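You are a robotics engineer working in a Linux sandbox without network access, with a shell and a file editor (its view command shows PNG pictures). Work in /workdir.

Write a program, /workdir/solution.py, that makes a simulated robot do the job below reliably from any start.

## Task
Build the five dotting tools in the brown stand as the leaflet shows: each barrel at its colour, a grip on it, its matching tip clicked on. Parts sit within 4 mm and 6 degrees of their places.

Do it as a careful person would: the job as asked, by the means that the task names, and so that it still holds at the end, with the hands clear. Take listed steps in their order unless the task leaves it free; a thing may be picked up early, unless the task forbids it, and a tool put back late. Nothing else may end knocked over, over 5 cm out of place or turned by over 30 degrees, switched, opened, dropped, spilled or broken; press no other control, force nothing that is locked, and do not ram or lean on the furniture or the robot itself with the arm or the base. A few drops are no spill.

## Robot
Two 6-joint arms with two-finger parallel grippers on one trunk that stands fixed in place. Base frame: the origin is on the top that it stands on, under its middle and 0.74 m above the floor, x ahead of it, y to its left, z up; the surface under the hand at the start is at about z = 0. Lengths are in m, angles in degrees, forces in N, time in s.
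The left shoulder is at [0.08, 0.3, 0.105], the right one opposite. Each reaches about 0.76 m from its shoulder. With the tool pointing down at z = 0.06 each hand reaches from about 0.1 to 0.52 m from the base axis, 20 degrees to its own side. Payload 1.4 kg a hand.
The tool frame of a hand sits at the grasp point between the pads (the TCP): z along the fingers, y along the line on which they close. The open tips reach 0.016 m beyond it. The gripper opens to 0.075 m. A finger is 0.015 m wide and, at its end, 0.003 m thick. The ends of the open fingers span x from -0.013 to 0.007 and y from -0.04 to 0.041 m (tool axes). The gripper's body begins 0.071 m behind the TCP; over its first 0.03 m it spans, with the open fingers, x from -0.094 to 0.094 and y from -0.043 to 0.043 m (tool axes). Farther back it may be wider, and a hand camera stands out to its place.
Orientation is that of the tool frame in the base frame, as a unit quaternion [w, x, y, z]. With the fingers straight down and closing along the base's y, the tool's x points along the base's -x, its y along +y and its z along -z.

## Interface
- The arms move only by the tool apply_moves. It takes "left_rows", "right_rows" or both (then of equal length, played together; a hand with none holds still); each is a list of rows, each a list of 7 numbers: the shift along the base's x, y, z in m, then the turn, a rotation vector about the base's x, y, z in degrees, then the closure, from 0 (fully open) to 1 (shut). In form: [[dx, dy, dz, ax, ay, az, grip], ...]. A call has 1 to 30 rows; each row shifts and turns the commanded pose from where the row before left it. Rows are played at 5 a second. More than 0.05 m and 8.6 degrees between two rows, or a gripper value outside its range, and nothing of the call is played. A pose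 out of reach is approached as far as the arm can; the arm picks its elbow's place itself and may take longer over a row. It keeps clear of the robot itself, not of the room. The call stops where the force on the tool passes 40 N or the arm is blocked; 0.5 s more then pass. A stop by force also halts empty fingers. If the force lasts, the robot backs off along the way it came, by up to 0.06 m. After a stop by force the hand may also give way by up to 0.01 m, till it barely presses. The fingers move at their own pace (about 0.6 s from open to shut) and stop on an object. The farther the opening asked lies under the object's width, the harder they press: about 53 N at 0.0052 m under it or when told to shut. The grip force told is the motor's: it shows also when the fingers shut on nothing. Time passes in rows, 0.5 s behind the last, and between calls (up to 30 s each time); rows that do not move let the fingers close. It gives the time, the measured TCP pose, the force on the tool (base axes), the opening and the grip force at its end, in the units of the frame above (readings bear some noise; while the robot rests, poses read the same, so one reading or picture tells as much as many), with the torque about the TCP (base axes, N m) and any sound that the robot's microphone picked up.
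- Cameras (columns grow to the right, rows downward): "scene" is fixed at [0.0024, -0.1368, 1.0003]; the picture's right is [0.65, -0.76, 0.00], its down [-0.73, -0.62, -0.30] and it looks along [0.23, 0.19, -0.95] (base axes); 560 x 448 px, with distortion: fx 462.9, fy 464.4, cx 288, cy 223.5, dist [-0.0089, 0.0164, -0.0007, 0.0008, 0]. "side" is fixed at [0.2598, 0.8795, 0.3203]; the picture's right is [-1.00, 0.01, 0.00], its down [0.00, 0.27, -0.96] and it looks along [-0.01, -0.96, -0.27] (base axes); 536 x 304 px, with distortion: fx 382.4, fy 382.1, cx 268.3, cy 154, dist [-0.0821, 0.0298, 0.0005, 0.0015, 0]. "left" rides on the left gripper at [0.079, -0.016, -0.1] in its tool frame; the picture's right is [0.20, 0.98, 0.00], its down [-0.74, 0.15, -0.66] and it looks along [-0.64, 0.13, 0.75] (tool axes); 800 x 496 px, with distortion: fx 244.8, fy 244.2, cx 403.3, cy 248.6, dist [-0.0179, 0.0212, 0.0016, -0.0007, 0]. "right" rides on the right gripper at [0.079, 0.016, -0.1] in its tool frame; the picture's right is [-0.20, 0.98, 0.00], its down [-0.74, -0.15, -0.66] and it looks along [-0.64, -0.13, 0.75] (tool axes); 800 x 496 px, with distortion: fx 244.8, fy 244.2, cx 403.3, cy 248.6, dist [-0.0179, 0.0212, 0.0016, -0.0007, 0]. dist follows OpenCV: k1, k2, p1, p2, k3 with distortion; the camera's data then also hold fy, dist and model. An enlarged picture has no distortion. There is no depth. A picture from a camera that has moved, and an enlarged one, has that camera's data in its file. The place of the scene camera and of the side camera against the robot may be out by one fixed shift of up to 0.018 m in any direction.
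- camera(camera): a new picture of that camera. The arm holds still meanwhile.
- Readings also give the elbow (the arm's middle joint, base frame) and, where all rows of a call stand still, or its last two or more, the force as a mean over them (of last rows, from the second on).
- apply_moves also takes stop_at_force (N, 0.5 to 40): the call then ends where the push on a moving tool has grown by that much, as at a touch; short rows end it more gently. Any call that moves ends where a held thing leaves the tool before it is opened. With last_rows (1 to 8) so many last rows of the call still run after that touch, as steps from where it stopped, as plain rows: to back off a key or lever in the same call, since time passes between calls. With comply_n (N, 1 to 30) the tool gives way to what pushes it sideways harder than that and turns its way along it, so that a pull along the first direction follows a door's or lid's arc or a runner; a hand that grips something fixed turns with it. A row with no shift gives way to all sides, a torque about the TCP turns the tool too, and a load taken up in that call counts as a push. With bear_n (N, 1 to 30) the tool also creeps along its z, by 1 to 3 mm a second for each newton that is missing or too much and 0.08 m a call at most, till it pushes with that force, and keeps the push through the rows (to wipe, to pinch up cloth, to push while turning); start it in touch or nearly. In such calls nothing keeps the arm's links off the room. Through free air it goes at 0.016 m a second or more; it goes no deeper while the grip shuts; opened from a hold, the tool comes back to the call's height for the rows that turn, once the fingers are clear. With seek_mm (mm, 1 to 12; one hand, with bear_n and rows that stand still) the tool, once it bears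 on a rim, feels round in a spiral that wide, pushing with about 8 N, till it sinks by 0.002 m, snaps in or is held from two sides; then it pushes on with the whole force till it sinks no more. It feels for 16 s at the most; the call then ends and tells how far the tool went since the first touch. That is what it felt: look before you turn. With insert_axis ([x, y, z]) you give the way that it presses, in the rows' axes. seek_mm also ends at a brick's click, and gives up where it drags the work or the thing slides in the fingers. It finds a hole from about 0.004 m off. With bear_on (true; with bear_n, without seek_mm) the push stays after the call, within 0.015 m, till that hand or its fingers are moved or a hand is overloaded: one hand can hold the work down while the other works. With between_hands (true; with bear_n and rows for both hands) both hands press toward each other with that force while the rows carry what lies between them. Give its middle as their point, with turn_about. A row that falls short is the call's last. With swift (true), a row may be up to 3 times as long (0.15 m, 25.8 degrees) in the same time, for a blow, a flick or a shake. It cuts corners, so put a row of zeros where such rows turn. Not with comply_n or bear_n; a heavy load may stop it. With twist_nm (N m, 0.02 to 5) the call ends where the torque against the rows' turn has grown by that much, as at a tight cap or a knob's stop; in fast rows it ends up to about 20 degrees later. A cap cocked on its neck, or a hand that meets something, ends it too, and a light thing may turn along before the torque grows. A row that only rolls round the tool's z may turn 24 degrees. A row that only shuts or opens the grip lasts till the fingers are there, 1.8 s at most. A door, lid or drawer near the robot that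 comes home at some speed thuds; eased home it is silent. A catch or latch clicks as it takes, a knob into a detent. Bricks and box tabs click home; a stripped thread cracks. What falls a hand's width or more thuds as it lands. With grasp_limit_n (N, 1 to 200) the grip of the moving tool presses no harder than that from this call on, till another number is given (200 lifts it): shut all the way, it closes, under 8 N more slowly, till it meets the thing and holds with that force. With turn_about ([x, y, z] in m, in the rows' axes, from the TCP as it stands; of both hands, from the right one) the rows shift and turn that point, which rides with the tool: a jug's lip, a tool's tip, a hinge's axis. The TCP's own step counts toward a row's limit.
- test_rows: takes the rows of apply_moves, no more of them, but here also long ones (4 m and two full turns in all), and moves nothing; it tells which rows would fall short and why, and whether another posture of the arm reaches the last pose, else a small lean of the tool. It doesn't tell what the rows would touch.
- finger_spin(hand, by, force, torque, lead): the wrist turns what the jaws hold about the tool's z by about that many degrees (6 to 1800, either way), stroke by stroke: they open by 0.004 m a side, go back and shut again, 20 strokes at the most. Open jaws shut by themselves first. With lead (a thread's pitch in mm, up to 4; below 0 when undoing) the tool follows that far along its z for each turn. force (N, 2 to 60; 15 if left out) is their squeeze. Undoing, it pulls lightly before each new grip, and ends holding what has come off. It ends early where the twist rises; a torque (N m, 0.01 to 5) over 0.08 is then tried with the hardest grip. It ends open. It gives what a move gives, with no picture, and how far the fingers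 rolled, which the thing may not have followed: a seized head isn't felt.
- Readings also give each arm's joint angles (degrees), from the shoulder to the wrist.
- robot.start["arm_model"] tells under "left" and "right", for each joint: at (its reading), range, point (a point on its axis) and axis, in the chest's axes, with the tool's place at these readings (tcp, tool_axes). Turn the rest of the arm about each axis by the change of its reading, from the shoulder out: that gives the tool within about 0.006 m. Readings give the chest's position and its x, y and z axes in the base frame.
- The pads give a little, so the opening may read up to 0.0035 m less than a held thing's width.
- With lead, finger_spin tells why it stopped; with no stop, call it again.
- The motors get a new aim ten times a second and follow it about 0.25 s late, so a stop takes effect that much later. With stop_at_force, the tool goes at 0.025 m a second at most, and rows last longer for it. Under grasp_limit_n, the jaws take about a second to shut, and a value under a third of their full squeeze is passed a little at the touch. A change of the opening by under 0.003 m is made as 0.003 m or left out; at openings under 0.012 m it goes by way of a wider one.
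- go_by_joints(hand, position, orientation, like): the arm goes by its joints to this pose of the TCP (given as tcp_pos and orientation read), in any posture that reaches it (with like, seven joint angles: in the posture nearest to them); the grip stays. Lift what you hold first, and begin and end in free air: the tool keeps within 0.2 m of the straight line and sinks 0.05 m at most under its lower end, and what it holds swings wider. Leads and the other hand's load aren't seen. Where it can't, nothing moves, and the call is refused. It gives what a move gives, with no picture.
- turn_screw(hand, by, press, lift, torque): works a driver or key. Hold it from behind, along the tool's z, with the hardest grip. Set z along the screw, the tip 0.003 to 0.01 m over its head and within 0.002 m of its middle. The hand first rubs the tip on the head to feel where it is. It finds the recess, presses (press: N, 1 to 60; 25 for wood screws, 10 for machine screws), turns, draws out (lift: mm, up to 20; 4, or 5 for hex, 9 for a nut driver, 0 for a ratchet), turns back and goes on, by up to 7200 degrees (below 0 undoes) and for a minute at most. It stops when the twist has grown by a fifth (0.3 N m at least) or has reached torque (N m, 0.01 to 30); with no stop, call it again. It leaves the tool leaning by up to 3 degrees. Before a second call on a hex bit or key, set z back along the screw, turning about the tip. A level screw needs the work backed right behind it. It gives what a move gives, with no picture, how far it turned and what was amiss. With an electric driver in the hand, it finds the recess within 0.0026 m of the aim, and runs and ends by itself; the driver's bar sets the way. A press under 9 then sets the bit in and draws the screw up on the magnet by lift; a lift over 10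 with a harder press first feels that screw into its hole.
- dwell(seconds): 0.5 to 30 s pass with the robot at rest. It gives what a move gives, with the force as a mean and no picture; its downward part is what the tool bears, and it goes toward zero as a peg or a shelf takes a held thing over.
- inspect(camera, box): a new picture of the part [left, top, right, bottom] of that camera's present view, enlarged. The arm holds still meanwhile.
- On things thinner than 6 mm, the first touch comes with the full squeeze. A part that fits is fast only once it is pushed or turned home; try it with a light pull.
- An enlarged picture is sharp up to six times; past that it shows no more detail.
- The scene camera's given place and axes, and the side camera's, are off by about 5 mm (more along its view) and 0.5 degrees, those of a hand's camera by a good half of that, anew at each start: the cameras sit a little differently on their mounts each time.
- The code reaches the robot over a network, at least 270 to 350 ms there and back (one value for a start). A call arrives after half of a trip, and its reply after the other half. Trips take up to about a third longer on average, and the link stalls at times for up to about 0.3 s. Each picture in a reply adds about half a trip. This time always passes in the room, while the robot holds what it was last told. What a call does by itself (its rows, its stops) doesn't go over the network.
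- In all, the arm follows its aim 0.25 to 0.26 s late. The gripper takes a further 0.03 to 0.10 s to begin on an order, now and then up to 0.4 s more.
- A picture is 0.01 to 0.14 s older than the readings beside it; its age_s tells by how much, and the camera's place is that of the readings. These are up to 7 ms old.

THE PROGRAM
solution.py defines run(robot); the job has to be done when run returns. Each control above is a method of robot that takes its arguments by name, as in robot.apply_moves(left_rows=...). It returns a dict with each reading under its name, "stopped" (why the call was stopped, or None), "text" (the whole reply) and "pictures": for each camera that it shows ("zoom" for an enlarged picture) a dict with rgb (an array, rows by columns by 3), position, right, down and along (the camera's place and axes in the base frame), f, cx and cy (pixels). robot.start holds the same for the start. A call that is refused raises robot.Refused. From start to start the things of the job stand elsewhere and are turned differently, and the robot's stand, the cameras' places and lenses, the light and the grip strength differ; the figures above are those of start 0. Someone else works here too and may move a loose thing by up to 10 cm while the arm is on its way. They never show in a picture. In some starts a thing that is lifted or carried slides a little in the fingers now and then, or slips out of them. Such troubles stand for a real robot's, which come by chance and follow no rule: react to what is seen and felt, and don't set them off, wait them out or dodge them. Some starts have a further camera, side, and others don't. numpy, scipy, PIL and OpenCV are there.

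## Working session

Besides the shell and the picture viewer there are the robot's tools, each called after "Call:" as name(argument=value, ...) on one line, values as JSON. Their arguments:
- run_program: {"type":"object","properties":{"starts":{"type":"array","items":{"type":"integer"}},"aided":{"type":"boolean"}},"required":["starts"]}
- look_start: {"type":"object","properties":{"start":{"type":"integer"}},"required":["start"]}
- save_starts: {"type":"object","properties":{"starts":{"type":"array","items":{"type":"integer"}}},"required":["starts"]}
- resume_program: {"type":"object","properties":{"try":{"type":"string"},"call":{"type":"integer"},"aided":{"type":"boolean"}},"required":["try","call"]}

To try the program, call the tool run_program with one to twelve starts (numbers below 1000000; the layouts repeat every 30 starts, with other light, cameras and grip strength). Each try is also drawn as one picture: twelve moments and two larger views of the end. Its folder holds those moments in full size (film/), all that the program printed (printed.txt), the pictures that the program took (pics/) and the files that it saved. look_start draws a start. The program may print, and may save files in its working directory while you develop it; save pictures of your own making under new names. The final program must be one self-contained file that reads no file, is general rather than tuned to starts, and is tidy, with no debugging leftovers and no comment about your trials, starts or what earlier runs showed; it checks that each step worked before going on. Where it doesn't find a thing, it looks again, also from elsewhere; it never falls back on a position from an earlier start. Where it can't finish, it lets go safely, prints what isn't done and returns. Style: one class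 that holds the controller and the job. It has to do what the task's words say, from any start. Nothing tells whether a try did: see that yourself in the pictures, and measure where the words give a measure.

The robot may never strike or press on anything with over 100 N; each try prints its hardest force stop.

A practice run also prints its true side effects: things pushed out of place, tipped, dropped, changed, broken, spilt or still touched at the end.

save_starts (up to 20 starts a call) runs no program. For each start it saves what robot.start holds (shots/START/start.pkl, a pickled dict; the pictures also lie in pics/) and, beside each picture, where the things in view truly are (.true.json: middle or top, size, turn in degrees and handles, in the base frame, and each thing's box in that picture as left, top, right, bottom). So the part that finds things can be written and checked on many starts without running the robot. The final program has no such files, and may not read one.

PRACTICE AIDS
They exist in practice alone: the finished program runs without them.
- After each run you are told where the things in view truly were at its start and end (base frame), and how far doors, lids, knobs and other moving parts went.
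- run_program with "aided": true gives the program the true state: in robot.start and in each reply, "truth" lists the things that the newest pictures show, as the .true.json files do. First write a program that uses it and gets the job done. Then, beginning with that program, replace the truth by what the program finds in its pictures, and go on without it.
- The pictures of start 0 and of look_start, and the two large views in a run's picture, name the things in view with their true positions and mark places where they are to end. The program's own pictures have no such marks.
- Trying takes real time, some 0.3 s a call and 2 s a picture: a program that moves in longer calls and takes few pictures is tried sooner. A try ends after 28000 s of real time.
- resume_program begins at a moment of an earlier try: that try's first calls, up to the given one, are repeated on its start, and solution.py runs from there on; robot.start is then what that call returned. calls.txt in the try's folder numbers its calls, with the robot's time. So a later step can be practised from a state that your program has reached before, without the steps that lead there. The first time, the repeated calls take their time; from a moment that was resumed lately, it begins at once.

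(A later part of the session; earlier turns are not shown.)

```bash
cd /workdir && ls && wc -l src/*.py && cat src/00_head.py
```

```text
build.sh
dev
m.py
pics
res.sh
runs
shots
solution.py
src
start0
v
   495 src/00_head.py
   129 src/10_arm.py
   170 src/20_vision.py
   224 src/30_motion.py
   114 src/40_calibrate.py
   135 src/50_parts.py
   118 src/60_plan.py
   327 src/70_handle.py
   153 src/80_job.py
    77 src/90_debug.py
  1942 total
"""Builds the five dotting tools in the brown stand: the barrels, then the grips, then the tips.

Each arm is first calibrated against the stand. Parts are located by fitting their outlines to the
hand cameras' pictures, and each one is lined up with its seat in the pictures of both hands before
it is pushed home. Poses are 4x4 matrices in the base frame; a part's origin is the middle of the end
that points down in the finished tool, and its z is its axis.
"""
from itertools import permutations
from types import SimpleNamespace as Record

import cv2
import numpy as np
from scipy.linalg import block_diag
from scipy.ndimage import binary_fill_holes
from scipy.sparse.csgraph import dijkstra
from scipy.spatial.distance import cdist
from scipy.spatial.transform import Rotation

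MM = 0.001
DEG = np.pi / 180
AHEAD, LEFT, UP = np.eye(3)
POINTING_DOWN = np.diag([-1.0, 1.0, -1.0])
OTHER = {"left": "right", "right": "left"}
SIDE = {"left": 1, "right": -1}

# Colours as log(red / green) and log(blue / green), less those of the wooden board.
COLOURS = {"red": (0.58, 0.14), "yellow": (0.05, -0.58), "green": (-0.58, -0.16),
           "blue": (-0.45, 0.53), "purple": (0.14, 0.66)}
GREY = np.array([-0.13, 0.24])
BACKGROUNDS = [(0.0, 0.0), (0.14, -0.1), GREY]

# Parts as (height, radius) along their axes; bores as (height, radius) of each open end.
PROFILES = {
    "barrel": MM * np.array([(0, 4.7), (0.8, 5.5), (74, 5.5), (74.01, 4.25), (111.3, 4.25), (112, 3.55)]),
    "grip": MM * np.array([(0, 6.9), (30, 6.9)]),
    "tip": MM * np.array([(0, 6.6), (0.4, 7), (12, 7), (25, 2.9)]),
}
BORES = {"barrel": [], "grip": [(0, 4.9 * MM), (30 * MM, 4.9 * MM)], "tip": [(0, 4.8 * MM)]}
LENGTHS = {"barrel": 112 * MM, "grip": 30 * MM, "tip": 39 * MM}
PIN_RADIUS = 2 * MM
# How a lying part slopes, and how high its middle then is: a barrel lies on the board or in the rack.
LYING_SLOPES = {"barrel": 0, "grip": 0, "tip": 0.22}
LYING_HEIGHTS = {"barrel": (5.5 * MM, 15 * MM), "grip": (7 * MM,), "tip": (6.7 * MM,)}
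# How far over its hole's floor a part ends, and how far it slides into or onto what takes it.
SEAT_HEIGHTS = {"barrel": 0, "grip": 74 * MM, "tip": 104.5 * MM}
ENTRY_DEPTHS = {"barrel": 30 * MM, "grip": 38 * MM, "tip": 7.5 * MM}
# How far a part may be off its seat's axis to be lowered, and how far it may end over its seat.
ENTRY_TOLERANCES = {"barrel": 1.1 * MM, "grip": 0.7 * MM, "tip": 0.6 * MM}
SEAT_TOLERANCE = 2.5 * MM
# Ways to hold a part, in degrees and mm, the best first: the fingers' pitch from the axis, how far their ends pass
# it and at what height; the part's width there, the least height of a finger on it, the heights for merely moving
# it, the height for pressing it home from above, and the most force for that in N.
HOLDS = {
    "barrel": Record(pitches=(68, 73, 63, 78, 58, 85, 40), depths=(7, 5, 3.5), heights=(87, 92), width=8.5, lowest=75,
                     any_heights=(87, 55, 25), press_height=98, force=8),
    "grip": Record(pitches=(30, 20, 40, 10, 50, 0, 60, 70, 80, 90), depths=(8, 5, 3.5), heights=(20, 23), width=14,
                   lowest=8, any_heights=(15, 8, 22), press_height=14, force=8),
    "tip": Record(pitches=(72, 77, 67, 82, 62, 87, 52, 92, 40, 25), depths=(5, 4, 3), heights=(10.5, 12), width=14,
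                  lowest=2.3, any_heights=(8, 11, 4), press_height=5, force=33),
}
ANY_PITCHES, ANY_DEPTHS = (90, -90, 103, -103, 75, -75, 118, -118, 60, -60, 30, 0), (5, 3.5, 2)
TIGHT_PITCHES, TIGHT_SKEWS, TIGHT_DEPTHS = (90, -90, 103, -103, 75, -75, 118), (0, 15, -15, 30, -30), (3, 1.5, 0.5)
PRESS_PITCHES = DEG * np.array([11, 14, 8, 18])
TIP_START_FORCE = 4
WRIST_COMPLIANCE = 5.8 * DEG

# The stand's origin is the top of its middle hole; its y runs along the row.
STAND_TOP, BOARD_TOP = 49 * MM, 9 * MM
HOLE_SPACING = 46 * MM
HOLE_RADIUS, CHAMFER_RADIUS, CHAMFER_DEPTH = 5.78 * MM, 6.78 * MM, 1.26 * MM
DOT_OFFSET, DOT_RADIUS = MM * np.array([-28, 0, 0.2]), 7.92 * MM
# The middles of the far edge and of both ends of the stand's top, their outward directions and half lengths.
STAND_EDGES = [(32.1 * MM * AHEAD, AHEAD, 110 * MM),
               *((MM * np.array([-6, 120 * side, 0]), side * LEFT, 30 * MM) for side in (-1, 1))]
STAND_BOX = MM * np.array([(-46, -120, -40), (34, 120, 0)])
BOARD_BOXES = MM * np.array([[(-116, -400, -60), (184, 400, -40)],
                             [(-46, 160, -40), (-36, 370, -25)], [(6, 160, -40), (16, 370, -25)]])
LEAFLET_FOOT, LEAFLET_LEAN = MM * np.array([202, 0, -49]), 30 * DEG
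LEAFLET_BOX = MM * np.array([(0, -300, 0), (100, 300, 330)])
WITHIN_WALLS = MM * np.array([(-1000, -620, -1000), (390, 620, 600)])
WORK_AREA = MM * np.array([(-260, -600, -70), (215, 600, 60)])

# The robot: the radius of its middle post by height, an arm's base, and spheres for the links from the wrist back,
# each as the joint before it, its shares of the link's length along and across it, and its radius in mm.
POST_HEIGHTS, POST_RADII = MM * np.array([(70, 110), (55, 42)])
BASE_BOXES = MM * np.array([[(-40, -112, 0), (41, 112, 56)], [(-38, -44, 0), (49, 44, 133)]])
LINK_SPHERES = np.array([(4, 0.45, 0.06, 38), (3, 1.1, -0.23, 42), (3, 0.19, 0.02, 45), (2, 0.98, 0, 50),
                         (2, 0.85, -0.04, 48), (2, 0.66, -0.07, 40), (2, 0.49, -0.1, 40), (2, 0.33, -0.08, 43),
                         (2, 0.1, -0.2, 75), (1, 1, 0, 46), (1, 0.8, 0, 45), (1, 0.6, -0.02, 45), (1, 0.4, -0.04, 45),
                         (1, 0.17, -0.01, 47), (1, -0.03, -0.01, 47)])
UPPER_ARM = slice(-6, None)

# A finger in the tool frame: its flat side at FINGER_FLAT, and by z its sloping side and thickness.
FINGER_FLAT, FINGER_END = 6.5 * MM, 15.6 * MM
FINGER_Z = MM * np.array([-71, -52, -40, -10, 15.6])
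FINGER_SLOPE = MM * np.array([-95, -95, -56, -28, -5])
FINGER_THICKNESS = MM * np.array([30, 28, 21.5, 7.4, 3])
FULL_OPENING, FINGER_GAP, TIGHT_GAP = 75 * MM, 6 * MM, 2.5 * MM
HOVER, RISES = 55 * MM, MM * np.array([0, 12, 30, 55])
ARM_GAP, TRAVEL_GAP, TRAVEL_FLOOR = 10 * MM, 12 * MM, 45 * MM
JOINT_WEIGHTS = np.array([1, 1, 1, 0.6, 0.6, 0.4])
SIGHT_STEPS = MM * np.r_[1:20:2, 20:60:4, 60:200:7]

# What is expected of an arm's errors: its joints' offsets, scales and sag per N m, its base, its camera's mounting.
JOINT_ERRORS, BASE_ERRORS, MOUNT_ERRORS = slice(0, 18), slice(18, 21), slice(21, 27)
ERROR_MEANS = np.r_[np.zeros(12), DEG * np.array([0, 0.07, 0.05, 0.4, 1.2, 1.2]), np.zeros(9)]
ERROR_SIZES = np.r_[DEG * np.array([0.5, 0.5, 0.5, 3, 2, 3]), np.full(6, 0.007),
                    DEG * np.array([0.01, 0.03, 0.08, 0.2, 0.6, 0.6]), np.full(6, 2.5 * MM), np.full(3, 0.3 * DEG)]
CALIBRATION_HEADINGS = [(0, 10), (10, 55), (55, 60), (45, 35), (75, 10), (30, 0), (-15, 25)]
STAND_SPOTS = [(0.26, 0.06), (0.26, 0.16), (0.26, -0.06), (0.36, 0.06), (0.2, 0)]
# Where the parts are laid out, and where to look for one that has strayed, from the stand's first place.
LAID_OUT_SPOTS = MM * np.array([(0, 265, 0), (-100, -130, 0), (50, -200, 0), (-100, -260, 0), (50, -350, 0),
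                                (-100, -390, 0)])
SEARCH_SPOTS = MM * np.array([(x, y, 0) for x in (-190, -30, 125) for y in range(-525, 526, 150)])
# The share of its outline that a picture has to bear out for a part to be taken as there.
LEAST_QUALITY = {"barrel": 0.6, "grip": 0.7, "tip": 0.55}
MOST_STEPS, MOST_SETBACKS, PASSES = 18, 5, 3
FIXED = 1e-12 * np.eye(6)


def among(thing, things):
    return any(thing is other for other in things)


def unit(v):
    return v / np.maximum(np.linalg.norm(v, axis=-1, keepdims=True), 1e-12)


def turn(vector):
    """The rotation matrices of rotation vectors."""
    vector = np.asarray(vector, float)
    return Rotation.from_rotvec(vector.reshape(-1, 3)).as_matrix().reshape(vector.shape + (3,))


def turn_vector(matrix):
    return Rotation.from_matrix(matrix).as_rotvec()


def pose(rotation, position):
    rotation, position = np.asarray(rotation), np.asarray(position)
    result = np.zeros(np.broadcast_shapes(rotation.shape[:-2], position.shape[:-1]) + (4, 4))
    result[..., :3, :3], result[..., :3, 3], result[..., 3, 3] = rotation, position, 1
    return result


def pose_along(axis, position):
    """A pose whose z is the axis; if that lies flat, its x points down."""
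    x = unit(np.cross(LEFT if abs(axis[2]) > 0.8 else np.cross(UP, axis), axis))
    return pose(np.column_stack([x, np.cross(axis, x), axis]), position)


def place(frame, points):
    """Points given in a frame, in the frame's parent."""
    return np.asarray(points) @ np.swapaxes(frame[..., :3, :3], -1, -2) + (
        frame[..., None, :3, 3] if frame.ndim > 2 else frame[:3, 3])


def within(frame, points):
    """Points given in a frame's parent, in the frame."""
    return (points - frame[:3, 3]) @ frame[:3, :3]


def shifted(frame, shift):
    return pose(frame[..., :3, :3], frame[..., :3, 3] + shift)


def twisted(frame, twist):
    """A frame shifted by twist[:3] and turned about its origin by twist[3:]."""
    return pose(turn(twist[..., 3:]) @ frame[..., :3, :3], frame[..., :3, 3] + twist[..., :3])


def twist_between(start, end):
    rotation = end[..., :3, :3] @ np.swapaxes(start[..., :3, :3], -1, -2)
    return np.concatenate([end[..., :3, 3] - start[..., :3, 3], turn_vector(rotation)], -1)


def carry(lever):
    """Restates a twist about one point as a twist about a point this much farther on."""
    result = np.eye(6)
    result[:3, 3:] = np.cross(np.eye(3), lever).T
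    return result


def spread(shift, angle, axes=np.eye(3)):
    """The covariance of a twist from its standard deviations along and about the axes."""
    both = np.kron(np.eye(2), axes)
    return both @ np.diag(np.r_[np.broadcast_to(shift, 3), np.broadcast_to(angle, 3)] ** 2) @ both.T


def heading(azimuth, pitch):
    """Tool axes for fingers that are raised by pitch from straight down toward the azimuth."""
    return turn(np.multiply.outer(azimuth, UP)) @ turn(np.multiply.outer(pitch, -LEFT)) @ POINTING_DOWN


def grid(*axes):
    return [a.ravel() for a in np.meshgrid(*axes, indexing="ij")]


def circle(count):
    angle = np.linspace(0, 2 * np.pi, count, endpoint=False)
    return np.column_stack([np.cos(angle), np.sin(angle), np.zeros(count)])


def outside_distance(excess):
    """The signed distance to a solid from the amounts by which a point passes each of its limits."""
    return np.linalg.norm(np.maximum(excess, 0), axis=-1) + np.minimum(excess.max(-1), 0)


def box_distance(points, box):
    return outside_distance(np.maximum(box[0] - points, points - box[1]))


def part_distance(points, part):
    local = within(part.pose, points)
    height, radius = local[..., 2], np.hypot(local[..., 0], local[..., 1])
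    profile = PROFILES[part.kind]
    surface = np.interp(height, *profile.T, right=PIN_RADIUS if part.kind == "tip" else None)
    return outside_distance(np.stack([radius - surface, np.maximum(-height, height - LENGTHS[part.kind])], -1))


def part_spheres(kind):
    """Spheres (x, y, z, radius) in a part's frame that stand for it."""
    heights = np.arange(4 * MM, LENGTHS[kind] + MM, 7 * MM)
    return np.column_stack([0 * heights, 0 * heights, heights, np.interp(heights, *PROFILES[kind].T)])


def part_points(part):
    """Points all over a part's surface."""
    return place(part.pose, np.vstack([r * circle(12) + h * UP for h, r in PROFILES[part.kind]]))


def middle(part):
    return place(part.pose, PROFILES[part.kind][-1, 0] / 2 * UP)


def new_part(kind, colour, axis, position):
    """A part; its seat is the colour of the tool that it has been built into."""
    return Record(kind=kind, colour=colour, pose=pose_along(axis, position), quality=0, seat=None, height=np.inf, clicked=False)


def same_place(part, other):
    return np.linalg.norm(middle(part) - middle(other)) < 12 * MM


def same(part, other):
    """Whether two findings must be of one part: there is but one barrel and one tip of each colour."""
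    return same_place(part, other) or part.kind != "grip" and (part.kind, part.colour) == (other.kind, other.colour)


def grasp_at(pitch, depth, height):
    """The tool's pose in a part's frame, with the fingers' ends so deep past the axis at that height."""
    rotation = heading(0 * pitch, pitch)
    return pose(rotation, np.multiply.outer(height, UP) - rotation[..., 2] * np.expand_dims(FINGER_END - depth, -1))


def new_grasp(kind, tool, cost=0, tight=False):
    """A way to hold a part: the tool's pose in its frame, the part's width between the fingers and their opening."""
    askew = abs(tool[2, 1])
    by_ends = askew > 0.8
    width = LENGTHS[kind] if by_ends else HOLDS[kind].width * MM
    opening = width + 2 * (TIGHT_GAP if tight else FINGER_GAP) + (0 if by_ends else 25 * MM * askew)
    return Record(pose=tool, cost=cost, width=width, opening=opening, tight=tight)


def grasps(kind, for_seating):
    """Ways to hold a part, the best first. Those for seating it leave its lower end free."""
    hold = HOLDS[kind]
    choices = (hold.pitches, hold.depths, hold.heights) if for_seating else (ANY_PITCHES, ANY_DEPTHS, hold.any_heights)
    pitch, depth, height = (values * size for values, size in zip(grid(*choices), (DEG, MM, MM)))
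    costs = (abs(abs(pitch) - pitch[0]) / (25 * DEG) + abs(depth - depth[0]) / (5 * MM)
             + abs(height - height[0]) / (hold.heights[0] * MM))
    free = height - FINGER_FLAT * np.sin(pitch) - depth * np.cos(pitch) > hold.lowest * MM
    tools = grasp_at(pitch, depth, height)
    return [new_grasp(kind, tools[k], costs[k]) for k in np.argsort(costs) if free[k] or not for_seating]


def tight_grasps(kind):
    """Ways to pinch a part that lies close to something: with barely open fingers, also askew or by its ends."""
    choices = list(zip(*grid(TIGHT_PITCHES, TIGHT_SKEWS, TIGHT_DEPTHS, (*HOLDS[kind].any_heights, 0), [0])))
    if LENGTHS[kind] < FULL_OPENING:
        choices += zip(*grid([90 + LYING_SLOPES[kind] / DEG], (90, -90), [5], [LENGTHS[kind] / 2 / MM], range(-4, 5, 2)))
    found = []
    for pitch, skew, depth, height, aside in choices:
        tool = grasp_at(np.array(pitch * DEG), depth * MM, height * MM) @ pose(turn(skew * DEG * UP), 0 * UP)
        cost = abs(skew) / 30 + (5 - depth) / 2 + abs(aside) / 4
        found.append(new_grasp(kind, shifted(tool, aside * MM * tool[:3, 0]), cost, tight=True))
    return sorted(found, key=lambda grasp: grasp.cost)


def way_down(tools):
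    """The tool's poses on its way straight down to these, from the last to the first."""
    return np.array([shifted(tools, rise * UP) for rise in RISES])


def open_width(kind):
    return HOLDS[kind].width * MM + 2 * FINGER_GAP


SPINS = pose(turn(np.outer(np.arange(0, 360, 10) * DEG, UP)), np.zeros(3))


def hand_distance(points, opening):
    """The distance from points in the tool frame to the fingers and the gripper's body."""
    x, y, z = points[..., 0], np.abs(points[..., 1]) - opening / 2, points[..., 2]
    fingers = np.stack([np.maximum(x - FINGER_FLAT, 0.7 * (np.interp(z, FINGER_Z, FINGER_SLOPE) - x)),
                        np.maximum(-y, y - np.interp(z, FINGER_Z, FINGER_THICKNESS)),
                        np.maximum(z - FINGER_END, FINGER_Z[0] - z)], -1)
    body = MM * np.array([(-95, -45, -200), (8, 45, -68)])
    return np.minimum(outside_distance(fingers), box_distance(points, body))


def hand_spheres(opening, camera):
    """Spheres (x, y, z, radius) in the tool frame that stand for the hand and the gap between its fingers."""
    spheres, layers = [], np.linspace(-1, 1, 2 + int(opening / (15 * MM)))
    for z, count in ((14, 3), (10, 3), (4, 3), (-4, 3), (-14, 3), (-26, 3), (-40, 3), (-58, 4)):
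        radius = np.interp(z * MM, FINGER_Z, FINGER_THICKNESS) / 2
        slope = np.interp(z * MM, FINGER_Z, FINGER_SLOPE)
        for x in np.linspace(FINGER_FLAT - radius, slope + radius, count):
            spheres += [(x, layer * (opening / 2 + radius), z * MM, radius) for layer in layers]
    spheres += [(-90 * MM, side * (opening / 2 + y * MM), -57 * MM, 6 * MM) for side in (-1, 1) for y in (6, 22)]
    spheres += [(x * MM, y * MM, -78 * MM, 18 * MM) for x in (-9, -44, -79) for y in (-29, 0, 29)]
    spheres += [(-44 * MM, 0, z * MM, 32 * MM) for z in (-115, -150)] + [(-44 * MM, 0, -185 * MM, 42 * MM)]
    spheres += [(x * MM, camera[1], -118 * MM, 9 * MM) for x in (10, 32, 54)]
    return np.array(spheres + [(*(camera + MM * np.array([5, 0, -6])), 18 * MM)])


def part_outline(part, eye):
    """The edges that a part shows to an eye, as (points, tangents, outward directions, look inside)."""
    eye = within(part.pose, eye)
    profile = PROFILES[part.kind]
    closed = np.vstack([(0, 0), profile, (profile[-1, 0], 0)])
    normals = unit(np.diff(closed, axis=0) * (1, -1))
    ring = circle(40)
    facing = [(ring @ eye - r) * n_r + (eye[2] - h) * n_h for (h, r), (n_r, n_h) in zip(closed, normals)]
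    pieces = []
    for k, (h, r) in enumerate(profile):
        rim = ring[(facing[k] > 0) != (facing[k + 1] > 0)]
        n_r, n_h = normals[k] + normals[k + 1]
        if normals[k + 1, 1] >= normals[k, 1] and (k == 0 or h - profile[k - 1, 0] > 0.1 * MM):
            pieces.append((r * rim + h * UP, np.cross(UP, rim), n_r * rim + n_h * UP))
    for (h0, r0), (h1, r1), (n_r, n_h) in zip(profile, profile[1:], normals[1:]):
        cosine = (r0 * n_r - (eye[2] - h0) * n_h) / max(n_r * np.hypot(*eye[:2]), 1e-9)
        if h1 - h0 > 2 * MM and abs(cosine) < 1:
            along = np.linspace(0.03, 0.97, int(min((h1 - h0) / MM, 40)))[:, None]
            for angle in np.arctan2(eye[1], eye[0]) + np.arccos(cosine) * np.array([-1, 1]):
                radial = np.array([np.cos(angle), np.sin(angle), 0])
                low, line = r0 * radial + h0 * UP, (r1 - r0) * radial + (h1 - h0) * UP
                pieces.append((low + along * line, 0 * along + line, 0 * along + radial))
    edges = [(*map(np.vstack, zip(*pieces)), part.colour)]
    for h, r in BORES[part.kind]:
        if unit(eye - h * UP)[2] * (1 if h else -1) > 0.3:
            edges.append((r * ring + h * UP, np.cross(UP, ring), ring, "dark"))
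            if part.kind == "grip" and part.pose[2, 2] * (1 if h else -1) > 0.7:
                near = ring[ring @ eye > profile[0, 1]]
                edges.append((profile[0, 1] * near + h * UP, np.cross(UP, near), near, "white"))
    return edges


def stand_outline(stand, eye):
    """The colour dots, the dark parts of the holes, and the top's edges that stand out against the board."""
    eye = within(stand.pose, eye)
    ring = circle(28)
    edges = []
    for colour, hole in stand.holes.items():
        edges.append((hole + DOT_OFFSET + DOT_RADIUS * ring, np.cross(UP, ring), ring, colour))
        drift = (eye - hole) * (1, 1, 0) * CHAMFER_DEPTH / eye[2]
        low = ring[np.linalg.norm(HOLE_RADIUS * ring + drift, axis=1) < CHAMFER_RADIUS - 0.1 * MM]
        high = ring[np.linalg.norm(CHAMFER_RADIUS * ring - drift, axis=1) < HOLE_RADIUS - 0.1 * MM]
        both = np.vstack([low, high])
        points = hole + np.vstack([HOLE_RADIUS * low - CHAMFER_DEPTH * UP, CHAMFER_RADIUS * high])
        edges.append((points, np.cross(UP, both), both, "dark"))
    for centre, outward, half in STAND_EDGES:
        if unit(centre - eye) @ outward > 0.05 and unit(eye - centre)[2] < 0.7:
            along, line = np.linspace(-half, half, 25 + int(half / (4 * MM)))[:, None], np.cross(UP, outward)
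            edges.append((centre + along * line, 0 * along + line, 0 * along + outward, "dark"))
    return edges


def finger_outline(fingers, eye):
    """The ends of the open fingers, as the hand's own camera sees them."""
    along = np.linspace(0, 1, 12)[:, None]
    edges = []
    for side in (-1, 1):
        pieces = []
        for start, end, outward in (((5.5, 0.5, 15.2), (5.5, 2.3, 15.2), (1, 0, 1)),
                                    ((3.5, 0, 15.2), (-3.7, 0, 15.2), (0, -1, 0)),
                                    ((-6.4, 0, 13.7), (-18.5, 0, 0), (0, -1, 0)),
                                    ((6.3, 2.9, 12), (6.3, 5, 0), (0, 1, 0))):
            start, end, outward = MM * np.array([start, end, outward]) * (1, side, 1)
            start, end = start + side * fingers.opening / 2 * LEFT, end + side * fingers.opening / 2 * LEFT
            pieces.append((start + along * (end - start), 0 * along + end - start, 0 * along + outward))
        edges.append((*map(np.vstack, zip(*pieces)), "dark"))
    return edges


OUTLINES = {"stand": stand_outline, "fingers": finger_outline, **dict.fromkeys(PROFILES, part_outline)}


def chroma(rgb):
    light = np.log(rgb + 8)
    return light[..., [0, 2]] - light[..., [1]]


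def project(view, points):
    local = within(view.pose, points)
    return local[..., :2] / np.maximum(local[..., 2:], MM) * view.focal + view.centre


def silhouette(view, part):
    return cv2.convexHull(np.float32(project(view, part_points(part))))


def sight(view, pixels):
    """The directions in which a view's pixels look."""
    flat = (np.asarray(pixels, float) - view.centre) / view.focal
    return np.concatenate([flat, np.ones_like(flat[..., :1])], -1) @ view.pose[:3, :3].T


def on_level(view, pixels, height):
    rays = sight(view, pixels)
    return view.pose[:3, 3] + rays * (height - view.pose[2, 3]) / np.minimum(rays[..., 2:], -1e-3)


def sample(image, pixels):
    return cv2.remap(image, pixels.astype(np.float32), None, cv2.INTER_LINEAR, borderMode=cv2.BORDER_REPLICATE)


def membership(view, colour):
    """How surely each pixel has the colour, from 0 to 1."""
    if colour not in view.members:
        def distance(point):
            return cv2.magnitude(*cv2.split(view.chroma - np.float32(point)))
        rivals = BACKGROUNDS + [point for name, point in COLOURS.items() if name != colour]
        lead = np.minimum.reduce([distance(point) for point in rivals]) - distance(COLOURS[colour])
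        view.members[colour] = np.clip(0.5 + lead / 0.3, 0, 1)
    return view.members[colour]


def colouredness(view):
    return np.maximum.reduce([membership(view, colour) for colour in COLOURS])


def widen_membership(view, colour):
    """Counts faintly tinged pixels beside a colour's patches in: at a slant, a part mostly mirrors the wood."""
    member, full = membership(view, colour), np.float32(COLOURS[colour])
    share = view.chroma @ full / (full @ full)
    tinge = np.clip(share / 0.15 - 1, 0, 1) * (cv2.magnitude(*cv2.split(view.chroma - share[..., None] * full)) < 0.15)
    beside = cv2.distanceTransform(np.uint8(member < 0.9), cv2.DIST_L2, 3) < 0.022 * view.focal
    view.members[colour] = np.maximum(member, tinge * beside)


def patches(view, colour):
    """The pixels of each patch of a colour. White is what is greyer than its surroundings and not dark."""
    if colour in COLOURS:
        return blobs(membership(view, colour) > 0.5, 40)
    greyness = np.uint8(np.clip(view.chroma @ np.float32(unit(GREY)) * 300 + 100, 0, 255))
    lead = (np.float32(greyness) - cv2.medianBlur(greyness, 2 * int(np.clip(view.focal / 8, 50, 125)) + 1)) / 300
    green = view.rgb[..., 1]
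    possible = (cv2.dilate(colouredness(view), np.ones((7, 7))) <= 0.5) & (green > 0.45 * np.median(green))
    return [pixels for least in (0.07, 0.13) for pixels in blobs(possible & (lead > least), 120)]


def edge_strength(view, look, pixels, normals, gap):
    """From 0 to 1, how well the picture shows an edge here with the given look on its inner side."""
    def at(image, outward):
        return sample(image, pixels + outward * gap * normals)

    step = at(view.light, 1) - at(view.light, -1)
    if look == "dark":
        return np.clip(step.mean(-1) / 0.25, 0, 1)
    contrast = np.clip((np.linalg.norm(step, axis=-1) + 2 * step.std(-1) - 0.04) / 0.16, 0, 1)
    if look not in COLOURS:
        return contrast
    member = membership(view, look)
    outer, inner = (np.linalg.norm(at(view.chroma, side) - COLOURS[look], axis=-1) for side in (1, -1))
    plain = np.clip((np.minimum(outer, 0.7) - inner) / 0.2, 0, 1) * np.minimum(3 * at(member, -2.5), 1)
    # A glossy part mirrors its surroundings at its outline, so its colour may begin only farther in.
    glossy = contrast * np.maximum(at(member, -2.5), at(member, -5)) * (1 - at(member, 1))
    return np.maximum(plain, 0.85 * glossy)


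def blobs(mask, least):
    """The pixels (column, row) of each patch of a mask that has at least so many."""
    count, labels, stats, _ = cv2.connectedComponentsWithStats(mask.astype(np.uint8))
    return [np.argwhere(labels == k)[:, ::-1] for k in range(1, count) if stats[k, cv2.CC_STAT_AREA] >= least]


def enclosed(pixels):
    """The pixels of the holes in a patch."""
    corner = pixels.min(0)
    mask = np.zeros(np.ptp(pixels, axis=0) + 1, bool)
    mask[tuple((pixels - corner).T)] = True
    return np.argwhere(binary_fill_holes(mask) & ~mask) + corner
```

```bash
cd /workdir && cat src/10_arm.py src/20_vision.py
```

```text
class DottingToolBuilder:
    """The robot's controller and the job."""

    def __init__(self, robot):
        self.robot = robot
        self.readings = dict(robot.start)
        self.arms = {hand: self.describe_arm(hand) for hand in SIDE}
        self.covariance = block_diag(*(self.error_spread(hand) for hand in SIDE),
                                     spread(MM * np.array([15, 15, 1]), DEG * np.array([0.05, 0.05, 3])))
        self.stand = self.board = self.last_seen = None
        self.parts, self.poor_sights = [], []
        self.part_missing = self.seat_missing = False
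        self.caution = 0
        self.random = np.random.default_rng(0)

    # ----- The arms' geometry -----

    def describe_arm(self, hand):
        model, picture = self.readings["arm_model"][hand], self.readings["pictures"][hand]
        moving = [k for k, (low, high) in enumerate(model["range"]) if high > low]
        chest = np.array(self.readings["chest position"])
        points, axes = np.array(model["point"])[moving] + chest, unit(np.array(model["axis"])[moving])
        tool = pose(Rotation.from_matrix(np.transpose(model["tool_axes"])).as_matrix(), model["tcp"] + chest)
        wrist = points[5] + axes[5] * ((points[4] - points[5]) @ axes[5])
        in_plane = [np.hypot(*(p - points[0])[:2]) + 1j * p[2] for p in (*points[1:4], wrist)]
        height, width = picture["rgb"].shape[:2]
        board = cv2.blur(picture["rgb"][:height // 3, width // 3:3 * width // 4].astype(np.float32), (3, 3))
        mount = np.linalg.inv(self.read_pose(hand)) @ self.read_camera(picture)
        return Record(points=points, axes=axes, tool=tool, wrist=within(tool, wrist),
                      at=np.array(model["at"])[moving] * DEG, limits=np.array(model["range"])[moving] * DEG,
                      shoulder=in_plane[0], links=np.diff(in_plane), read_mount=mount, mount=mount,
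                      focal=picture["f"], centre=np.array([picture["cx"], picture["cy"]]),
                      size=np.array([width, height]), wood=np.median(chroma(board), axis=(0, 1)),
                      slots=np.arange(len(ERROR_MEANS)) + len(ERROR_MEANS) * list(SIDE).index(hand),
                      errors=ERROR_MEANS.copy(), closure=0.0, held=None, in_hand=None, skew=np.eye(4))

    def error_spread(self, hand):
        """The covariance of an arm's errors. Its readings are zeroed on the tool's place at the start."""
        arm = self.arms[hand]
        mix = np.diag(ERROR_SIZES)
        mix[BASE_ERRORS, :6] = -np.cross(arm.axes, arm.tool[:3, 3] - arm.points).T * ERROR_SIZES[:6]
        return mix @ mix.T

    @staticmethod
    def read_camera(picture):
        axes = np.column_stack([picture["right"], picture["down"], picture["along"]])
        return pose(Rotation.from_matrix(axes).as_matrix(), picture["position"])

    def read_pose(self, hand):
        w, x, y, z = self.readings[hand + "_orientation"]
        return pose(Rotation.from_quat([x, y, z, w]).as_matrix(), self.readings[hand + "_tcp_pos"])

    def joints(self, hand):
        """The joint readings, taken from the tool's pose, which is told more finely."""
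        return self.inverse(hand, self.read_pose(hand))[0][0]

    def opening(self, hand):
        return self.readings[hand + "_opening"]

    def forward(self, hand, joints):
        """The tool's pose as it would be read, and a point on and the direction of each joint's axis."""
        arm = self.arms[hand]
        joints = np.atleast_2d(joints)
        frame = np.tile(np.eye(4), (len(joints), 1, 1))
        points, axes = [], []
        for point, axis, change in zip(arm.points, arm.axes, (joints - arm.at).T):
            points.append(frame[:, :3, :3] @ point + frame[:, :3, 3])
            axes.append(frame[:, :3, :3] @ axis)
            rotation = turn(np.outer(change, axis))
            frame = frame @ pose(rotation, point - rotation @ point)
        return frame @ arm.tool, np.stack(points, 1), np.stack(axes, 1)

    def inverse(self, hand, poses):
        """The joint angles at which these poses are read, and how far they are inside their limits."""
        arm = self.arms[hand]
        poses = np.concatenate([arm.tool[None], np.reshape(poses, (-1, 4, 4))])
        wrist = poses[:, :3, :3] @ arm.wrist + poses[:, :3, 3] - arm.points[0] * (1, 1, 0)
        swing = np.arctan2(wrist[:, 1], wrist[:, 0])
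        rest = turn(np.outer(-swing, UP)) @ poses[:, :3, :3] @ POINTING_DOWN
        pitch = np.arctan2(rest[:, 0, 2], rest[:, 2, 2])
        yaw, roll = -np.arcsin(np.clip(rest[:, 1, 2], -1, 1)), np.arctan2(rest[:, 1, 0], rest[:, 1, 1])
        upper, fore, last = arm.links
        span = (np.hypot(wrist[:, 0], wrist[:, 1]) + 1j * wrist[:, 2] - arm.shoulder
                - last * np.exp(-1j * (pitch - pitch[0])))
        cosine = (abs(span) ** 2 - abs(upper) ** 2 - abs(fore) ** 2) / (2 * abs(upper) * abs(fore))
        elbow = np.arccos(np.clip(cosine, -1, 1))
        elbow -= elbow[0]
        shoulder = np.angle((upper + fore * np.exp(-1j * elbow)) / span)
        angles = np.column_stack([swing, shoulder, elbow, pitch - shoulder - elbow, yaw, roll])
        senses = np.sign(arm.axes[range(6), [2, 1, 1, 1, 0, 2]])
        joints = (arm.at + senses * (angles - angles[0]))[1:]
        margin = np.minimum(joints - arm.limits[:, 0], arm.limits[:, 1] - joints).min(1)
        return joints, np.where(abs(cosine[1:]) < 0.97, margin, -1)

    def error_factors(self, hand, joints):
        """By how much each joint is off for a unit of its offset, of its scale's error and of its sag."""
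        tools, points, axes = self.forward(hand, joints)
        hand_middle = place(tools, [(-0.044, 0, -0.1)])[:, 0]
        torque = np.zeros(points.shape[:2])
        for mass, where, carried_by in ((1.1, points[:, 2], 2), (0.9, points[:, 3], 3),
                                        (0.6, points[:, 4], 4), (0.7, hand_middle, 6)):
            moment = np.cross(where[:, None] - points, -9.8 * mass * UP)
            torque[:, :carried_by] += (moment * axes).sum(-1)[:, :carried_by]
        return np.stack([np.ones_like(torque), np.atleast_2d(joints) - self.arms[hand].at, torque], 1)

    def joint_errors(self, hand, joints):
        return (self.error_factors(hand, joints) * self.arms[hand].errors[JOINT_ERRORS].reshape(3, 6)).sum(1)

    def true_forward(self, hand, joints):
        """As forward, but where the arm truly is, as well as the calibration knows."""
        tools, points, axes = self.forward(hand, joints + self.joint_errors(hand, joints))
        shift = self.arms[hand].errors[BASE_ERRORS]
        return shifted(tools, shift), points + shift, axes

    def tool_pose(self, hand):
        return self.true_forward(hand, self.joints(hand))[0][0]

    def reach(self, hand, poses, most_turn=15 * DEG):
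        """The joint readings at which the tool truly has these poses, and their margins.

        The calibration does not hold near singular postures, where the base's error amounts to large turns of joints.
        """
        arm = self.arms[hand]
        true, margin = self.inverse(hand, shifted(poses, -arm.errors[BASE_ERRORS]))
        joints = true - self.joint_errors(hand, true - self.joint_errors(hand, true))
        regular = 2 * (most_turn - np.abs(self.inverse(hand, poses)[0] - true))
        margins = np.min([joints - arm.limits[:, 0], arm.limits[:, 1] - joints, regular], axis=(0, 2))
        return joints, np.where(margin == -1, -1, margins)

    # ----- Pictures -----

    def camera_model(self, hand, joints):
        """Where a camera is expected, how each unknown of the calibration twists it, and what is left to chance."""
        arm = self.arms[hand]
        tool, points, axes = (value[0] for value in self.true_forward(hand, joints))
        camera = tool @ arm.mount
        motion = np.hstack([np.cross(axes, camera[:3, 3] - points), axes]).T
        terms = np.zeros((6, len(self.covariance)))
        terms[:, arm.slots] = np.hstack([*(motion * factors for factors in self.error_factors(hand, joints)[0]),
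                                         np.eye(6, 3), np.kron(np.eye(2), tool[:3, :3])])
        if self.stand:
            terms[:, -6:] = -carry(camera[:3, 3] - self.stand.pose[:3, 3])
        return camera, terms, spread(0.3 * MM, 0.1 * DEG) + (0.12 * DEG) ** 2 * motion @ motion.T

    def make_view(self, hand, picture):
        arm = self.arms[hand]
        read = self.read_camera(picture)
        joints = self.inverse(hand, read @ np.linalg.inv(arm.read_mount))[0][0]
        camera, terms, noise = self.camera_model(hand, joints)
        rgb = cv2.GaussianBlur(picture["rgb"].astype(np.float32), (0, 0), 0.8)
        return Record(hand=hand, read=read, joints=joints, pose=camera, spread=terms @ self.covariance @ terms.T + noise,
                      focal=picture["f"], centre=np.array([picture["cx"], picture["cy"]]), size=np.array(rgb.shape[1::-1]),
                      hands=[(self.tool_pose(name), self.opening(name)) for name in self.arms],
                      rgb=rgb, light=np.log(rgb + 8), chroma=chroma(rgb) - np.float32(arm.wood), members={})

    def photograph(self, hand, points, border):
        """An enlarged picture of the points and so much around them."""
        arm = self.arms[hand]
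        wide = Record(pose=self.tool_pose(hand) @ arm.mount, focal=arm.focal, centre=arm.centre)
        points = np.reshape(points, (-1, 3))
        pixels = project(wide, points)
        border = border * arm.focal / np.linalg.norm(points - wide.pose[:3, 3], axis=1, keepdims=True)
        low, high = (np.clip(end, 0, arm.size) for end in ((pixels - border).min(0), (pixels + border).max(0)))
        half = np.clip(((high - low) / arm.size).max(), 1 / 6, 1) * arm.size / 2
        centre = np.clip((low + high) / 2, half, arm.size - half)
        reply = self.robot.inspect(camera=hand, box=np.r_[centre - half, centre + half].round().astype(int).tolist())
        return self.make_view(hand, reply["pictures"]["zoom"])

    def seen_tool(self, view):
        """The pose of the tool that goes with a view of its own camera."""
        return view.pose @ np.linalg.inv(self.arms[view.hand].mount)

    def sight_clearance(self, eye, points, hands, skip=()):
        """By how much the lines from an eye to the points miss the parts, the stand and the hands."""
        offset = eye[..., None, :] - points
        length = np.linalg.norm(offset, axis=-1, keepdims=True)
        steps = np.minimum(SIGHT_STEPS, 0.9 * length)
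        samples = points[..., None, :] + (offset / length)[..., None, :] * steps[..., None]
        distances = [hand_distance(within(tool, samples), opening) for tool, opening in hands]
        distances += [part_distance(samples, part) for part in self.parts if not among(part, skip)]
        if self.stand and not among(self.stand, skip):
            distances.append(box_distance(within(self.stand.pose, samples), STAND_BOX) + MM)
        return np.min(distances + [np.ones(samples.shape[:-1])], axis=(0, -1))

    def edges(self, view, body):
        """The body's edges in the picture, without those that something hides."""
        eye = view.pose[:3, 3]
        found = []
        for points, tangents, outward, look in OUTLINES[body.kind](body, eye):
            points, axes = place(body.pose, points), body.pose[:3, :3]
            across = np.cross(tangents @ axes.T, points - eye)
            across *= np.sign((across * (outward @ axes.T)).sum(1, keepdims=True))
            normals, pixels = unit(across @ view.pose[:3, :2]), project(view, points)
            shown = ((pixels > 3) & (pixels < view.size - 4)).all(1)
            if body.kind != "fingers" and shown.any():
                shown[shown] = self.sight_clearance(eye, points[shown], view.hands, [body]) > 0.6 * MM
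            if shown.sum() >= 4:
                scale = view.focal / np.median(within(view.pose, points)[:, 2])
                found.append(Record(points=points[shown], pixels=pixels[shown], normals=normals[shown],
                                    look=look, scale=scale))
        return found

    @staticmethod
    def best_shift(view, edges, reach):
        """The shift within reach that lays the edges best on the picture, and their strengths there."""
        gap = max(1.5, 0.5 * MM * edges[0].scale, reach * edges[0].scale / 18)
        steps = np.arange(0, reach * edges[0].scale + gap / 2, gap)
        shifts = np.column_stack(grid(*[np.r_[-steps[:0:-1], steps]] * 2))
        strengths = np.hstack([edge_strength(view, e.look, e.pixels + shifts[:, None], e.normals, 1.2 * gap)
                               for e in edges])
        best = np.argmax(strengths.mean(1) - 0.03 * np.linalg.norm(shifts, axis=1) / (reach * edges[0].scale))
        return shifts[best], strengths[best]

    @staticmethod
    def find_edge(view, edge, reach):
        """How many pixels outward from each point of the edge the picture shows it, and how clearly."""
        gap = max(1.5, reach / 6)
        offsets = np.linspace(-reach, reach, 33)
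        pixels = edge.pixels[:, None] + offsets[:, None] * edge.normals[:, None]
        normals = edge.normals[:, None]
        strength = edge_strength(view, edge.look, pixels, normals, max(1.4 * gap, 0.45 * MM * edge.scale))
        slope = np.linalg.norm(sample(view.rgb, pixels + gap / 2 * normals)
                               - sample(view.rgb, pixels - gap / 2 * normals), axis=-1)
        score = strength * np.sqrt(slope) * np.exp(-0.5 * (offsets / reach) ** 2)
        peak = score.argmax(1)
        rows = np.arange(len(peak))
        weights = np.maximum(slope - 0.6 * slope[rows, peak, None], 0) + 1e-9
        weights *= np.abs(offsets - offsets[peak, None]) <= gap
        return weights @ offsets / weights.sum(1), strength[rows, peak]

    def whiteness(self, view, part):
        """The share of a part's near side, where it is not hidden, that shows none of the five colours."""
        eye, (height, radius) = view.pose[:3, 3], PROFILES[part.kind][-1]
        near = radius * unit(within(part.pose, eye) * (1, 1, 0))
        points = place(part.pose, near + np.outer(np.linspace(0.1, 0.9, 12), height * UP))
        shown = self.sight_clearance(eye, points, view.hands, [part]) > 0.6 * MM
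        coloured = sample(np.float32(colouredness(view) > 0.5), project(view, points)[None])[0]
        return 1 - coloured @ shown / max(shown.sum(), 3)

    def fit(self, views, bodies, spreads, reach, riders=()):
        """Moves the views and the bodies, within their spreads, till the outlines lie on the pictures.

        The riders move with the last body. Returns the share of each body's outline (columns) that each picture
        (rows) bears out.
        """
        things = [*views, *bodies]
        ridden = [np.linalg.inv(bodies[-1].pose) @ rider.pose for rider in riders]
        priors = [thing.pose for thing in things]
        stiffness = block_diag(*(np.linalg.inv(s) for s in [view.spread for view in views] + spreads))
        support = np.zeros((len(views), len(bodies)))
        for search in (None, None, 1.6 * MM, 1.6 * MM, 0.8 * MM, 0.8 * MM, 0.4 * MM, 0.3 * MM):
            rows, misses, trusts, sizes = [], [], [], []
            for v, view in enumerate(views):
                for b, body in enumerate(bodies):
                    edges = self.edges(view, body)
                    borne_out = []
                    for k, edge in enumerate(edges):
                        if search:
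                            pixels = max(2.5, search * edge.scale)
                            miss, trust = self.find_edge(view, edge, pixels)
                        else:
                            if body.kind == "stand" and edge.look == "dark":
                                continue
                            if body.kind not in PROFILES or k == 0:
                                shift, strength = self.best_shift(view, edges if body.kind in PROFILES else [edge], reach)
                            pixels = 3 * MM * edge.scale
                            miss, trust = edge.normals @ shift, np.full(len(edge.pixels), strength.mean() ** 4)
                        local = within(view.pose, edge.points)
                        gradient = np.column_stack([edge.normals, -(edge.normals * local[:, :2]).sum(1) / local[:, 2]])
                        gradient = (gradient * view.focal / local[:, 2:]) @ view.pose[:3, :3].T
                        row = np.zeros((len(miss), len(things), 6))
                        for index, sense in ((v, -1), (len(views) + b, 1)):
                            lever = edge.points - things[index].pose[:3, 3]
                            row[:, index] = sense * np.hstack([gradient, np.cross(lever, gradient)])
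                        rows.append(row.reshape(len(miss), -1))
                        misses.append(miss)
                        trusts.append(trust)
                        sizes.append(np.full(len(miss), pixels / 3))
                        borne_out.append(trust * (np.abs(miss) < max(1.2, 0.22 * MM * edge.scale)))
                    support[v, b] = np.concatenate(borne_out).mean() if borne_out else 0
            if not rows:
                break
            rows, misses, trusts, sizes = map(np.concatenate, (rows, misses, trusts, sizes))
            strayed = np.concatenate([twist_between(prior, thing.pose) for prior, thing in zip(priors, things)])
            step = np.zeros_like(strayed)
            for slack in (3, 2, 1, 1):
                weights = trusts / (1 + ((misses - rows @ step) / (slack * sizes)) ** 2) / (2 * sizes) ** 2
                covariance = np.linalg.inv((rows.T * weights) @ rows + stiffness)
                step = covariance @ ((rows.T * weights) @ misses - stiffness @ strayed)
            for k, thing in enumerate(things):
                own = slice(6 * k, 6 * k + 6)
                thing.pose, thing.doubt = twisted(thing.pose, step[own]), covariance[own, own]
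            for rider, offset in zip(riders, ridden):
                rider.pose = bodies[-1].pose @ offset
            reach = max(reach / 2, 2 * MM)
        # A bare barrel, with its shadow, has edges much like a grip's.
        return support * [[self.whiteness(view, body) if body.kind == "grip" else 1 for body in bodies]
                          for view in views]
```

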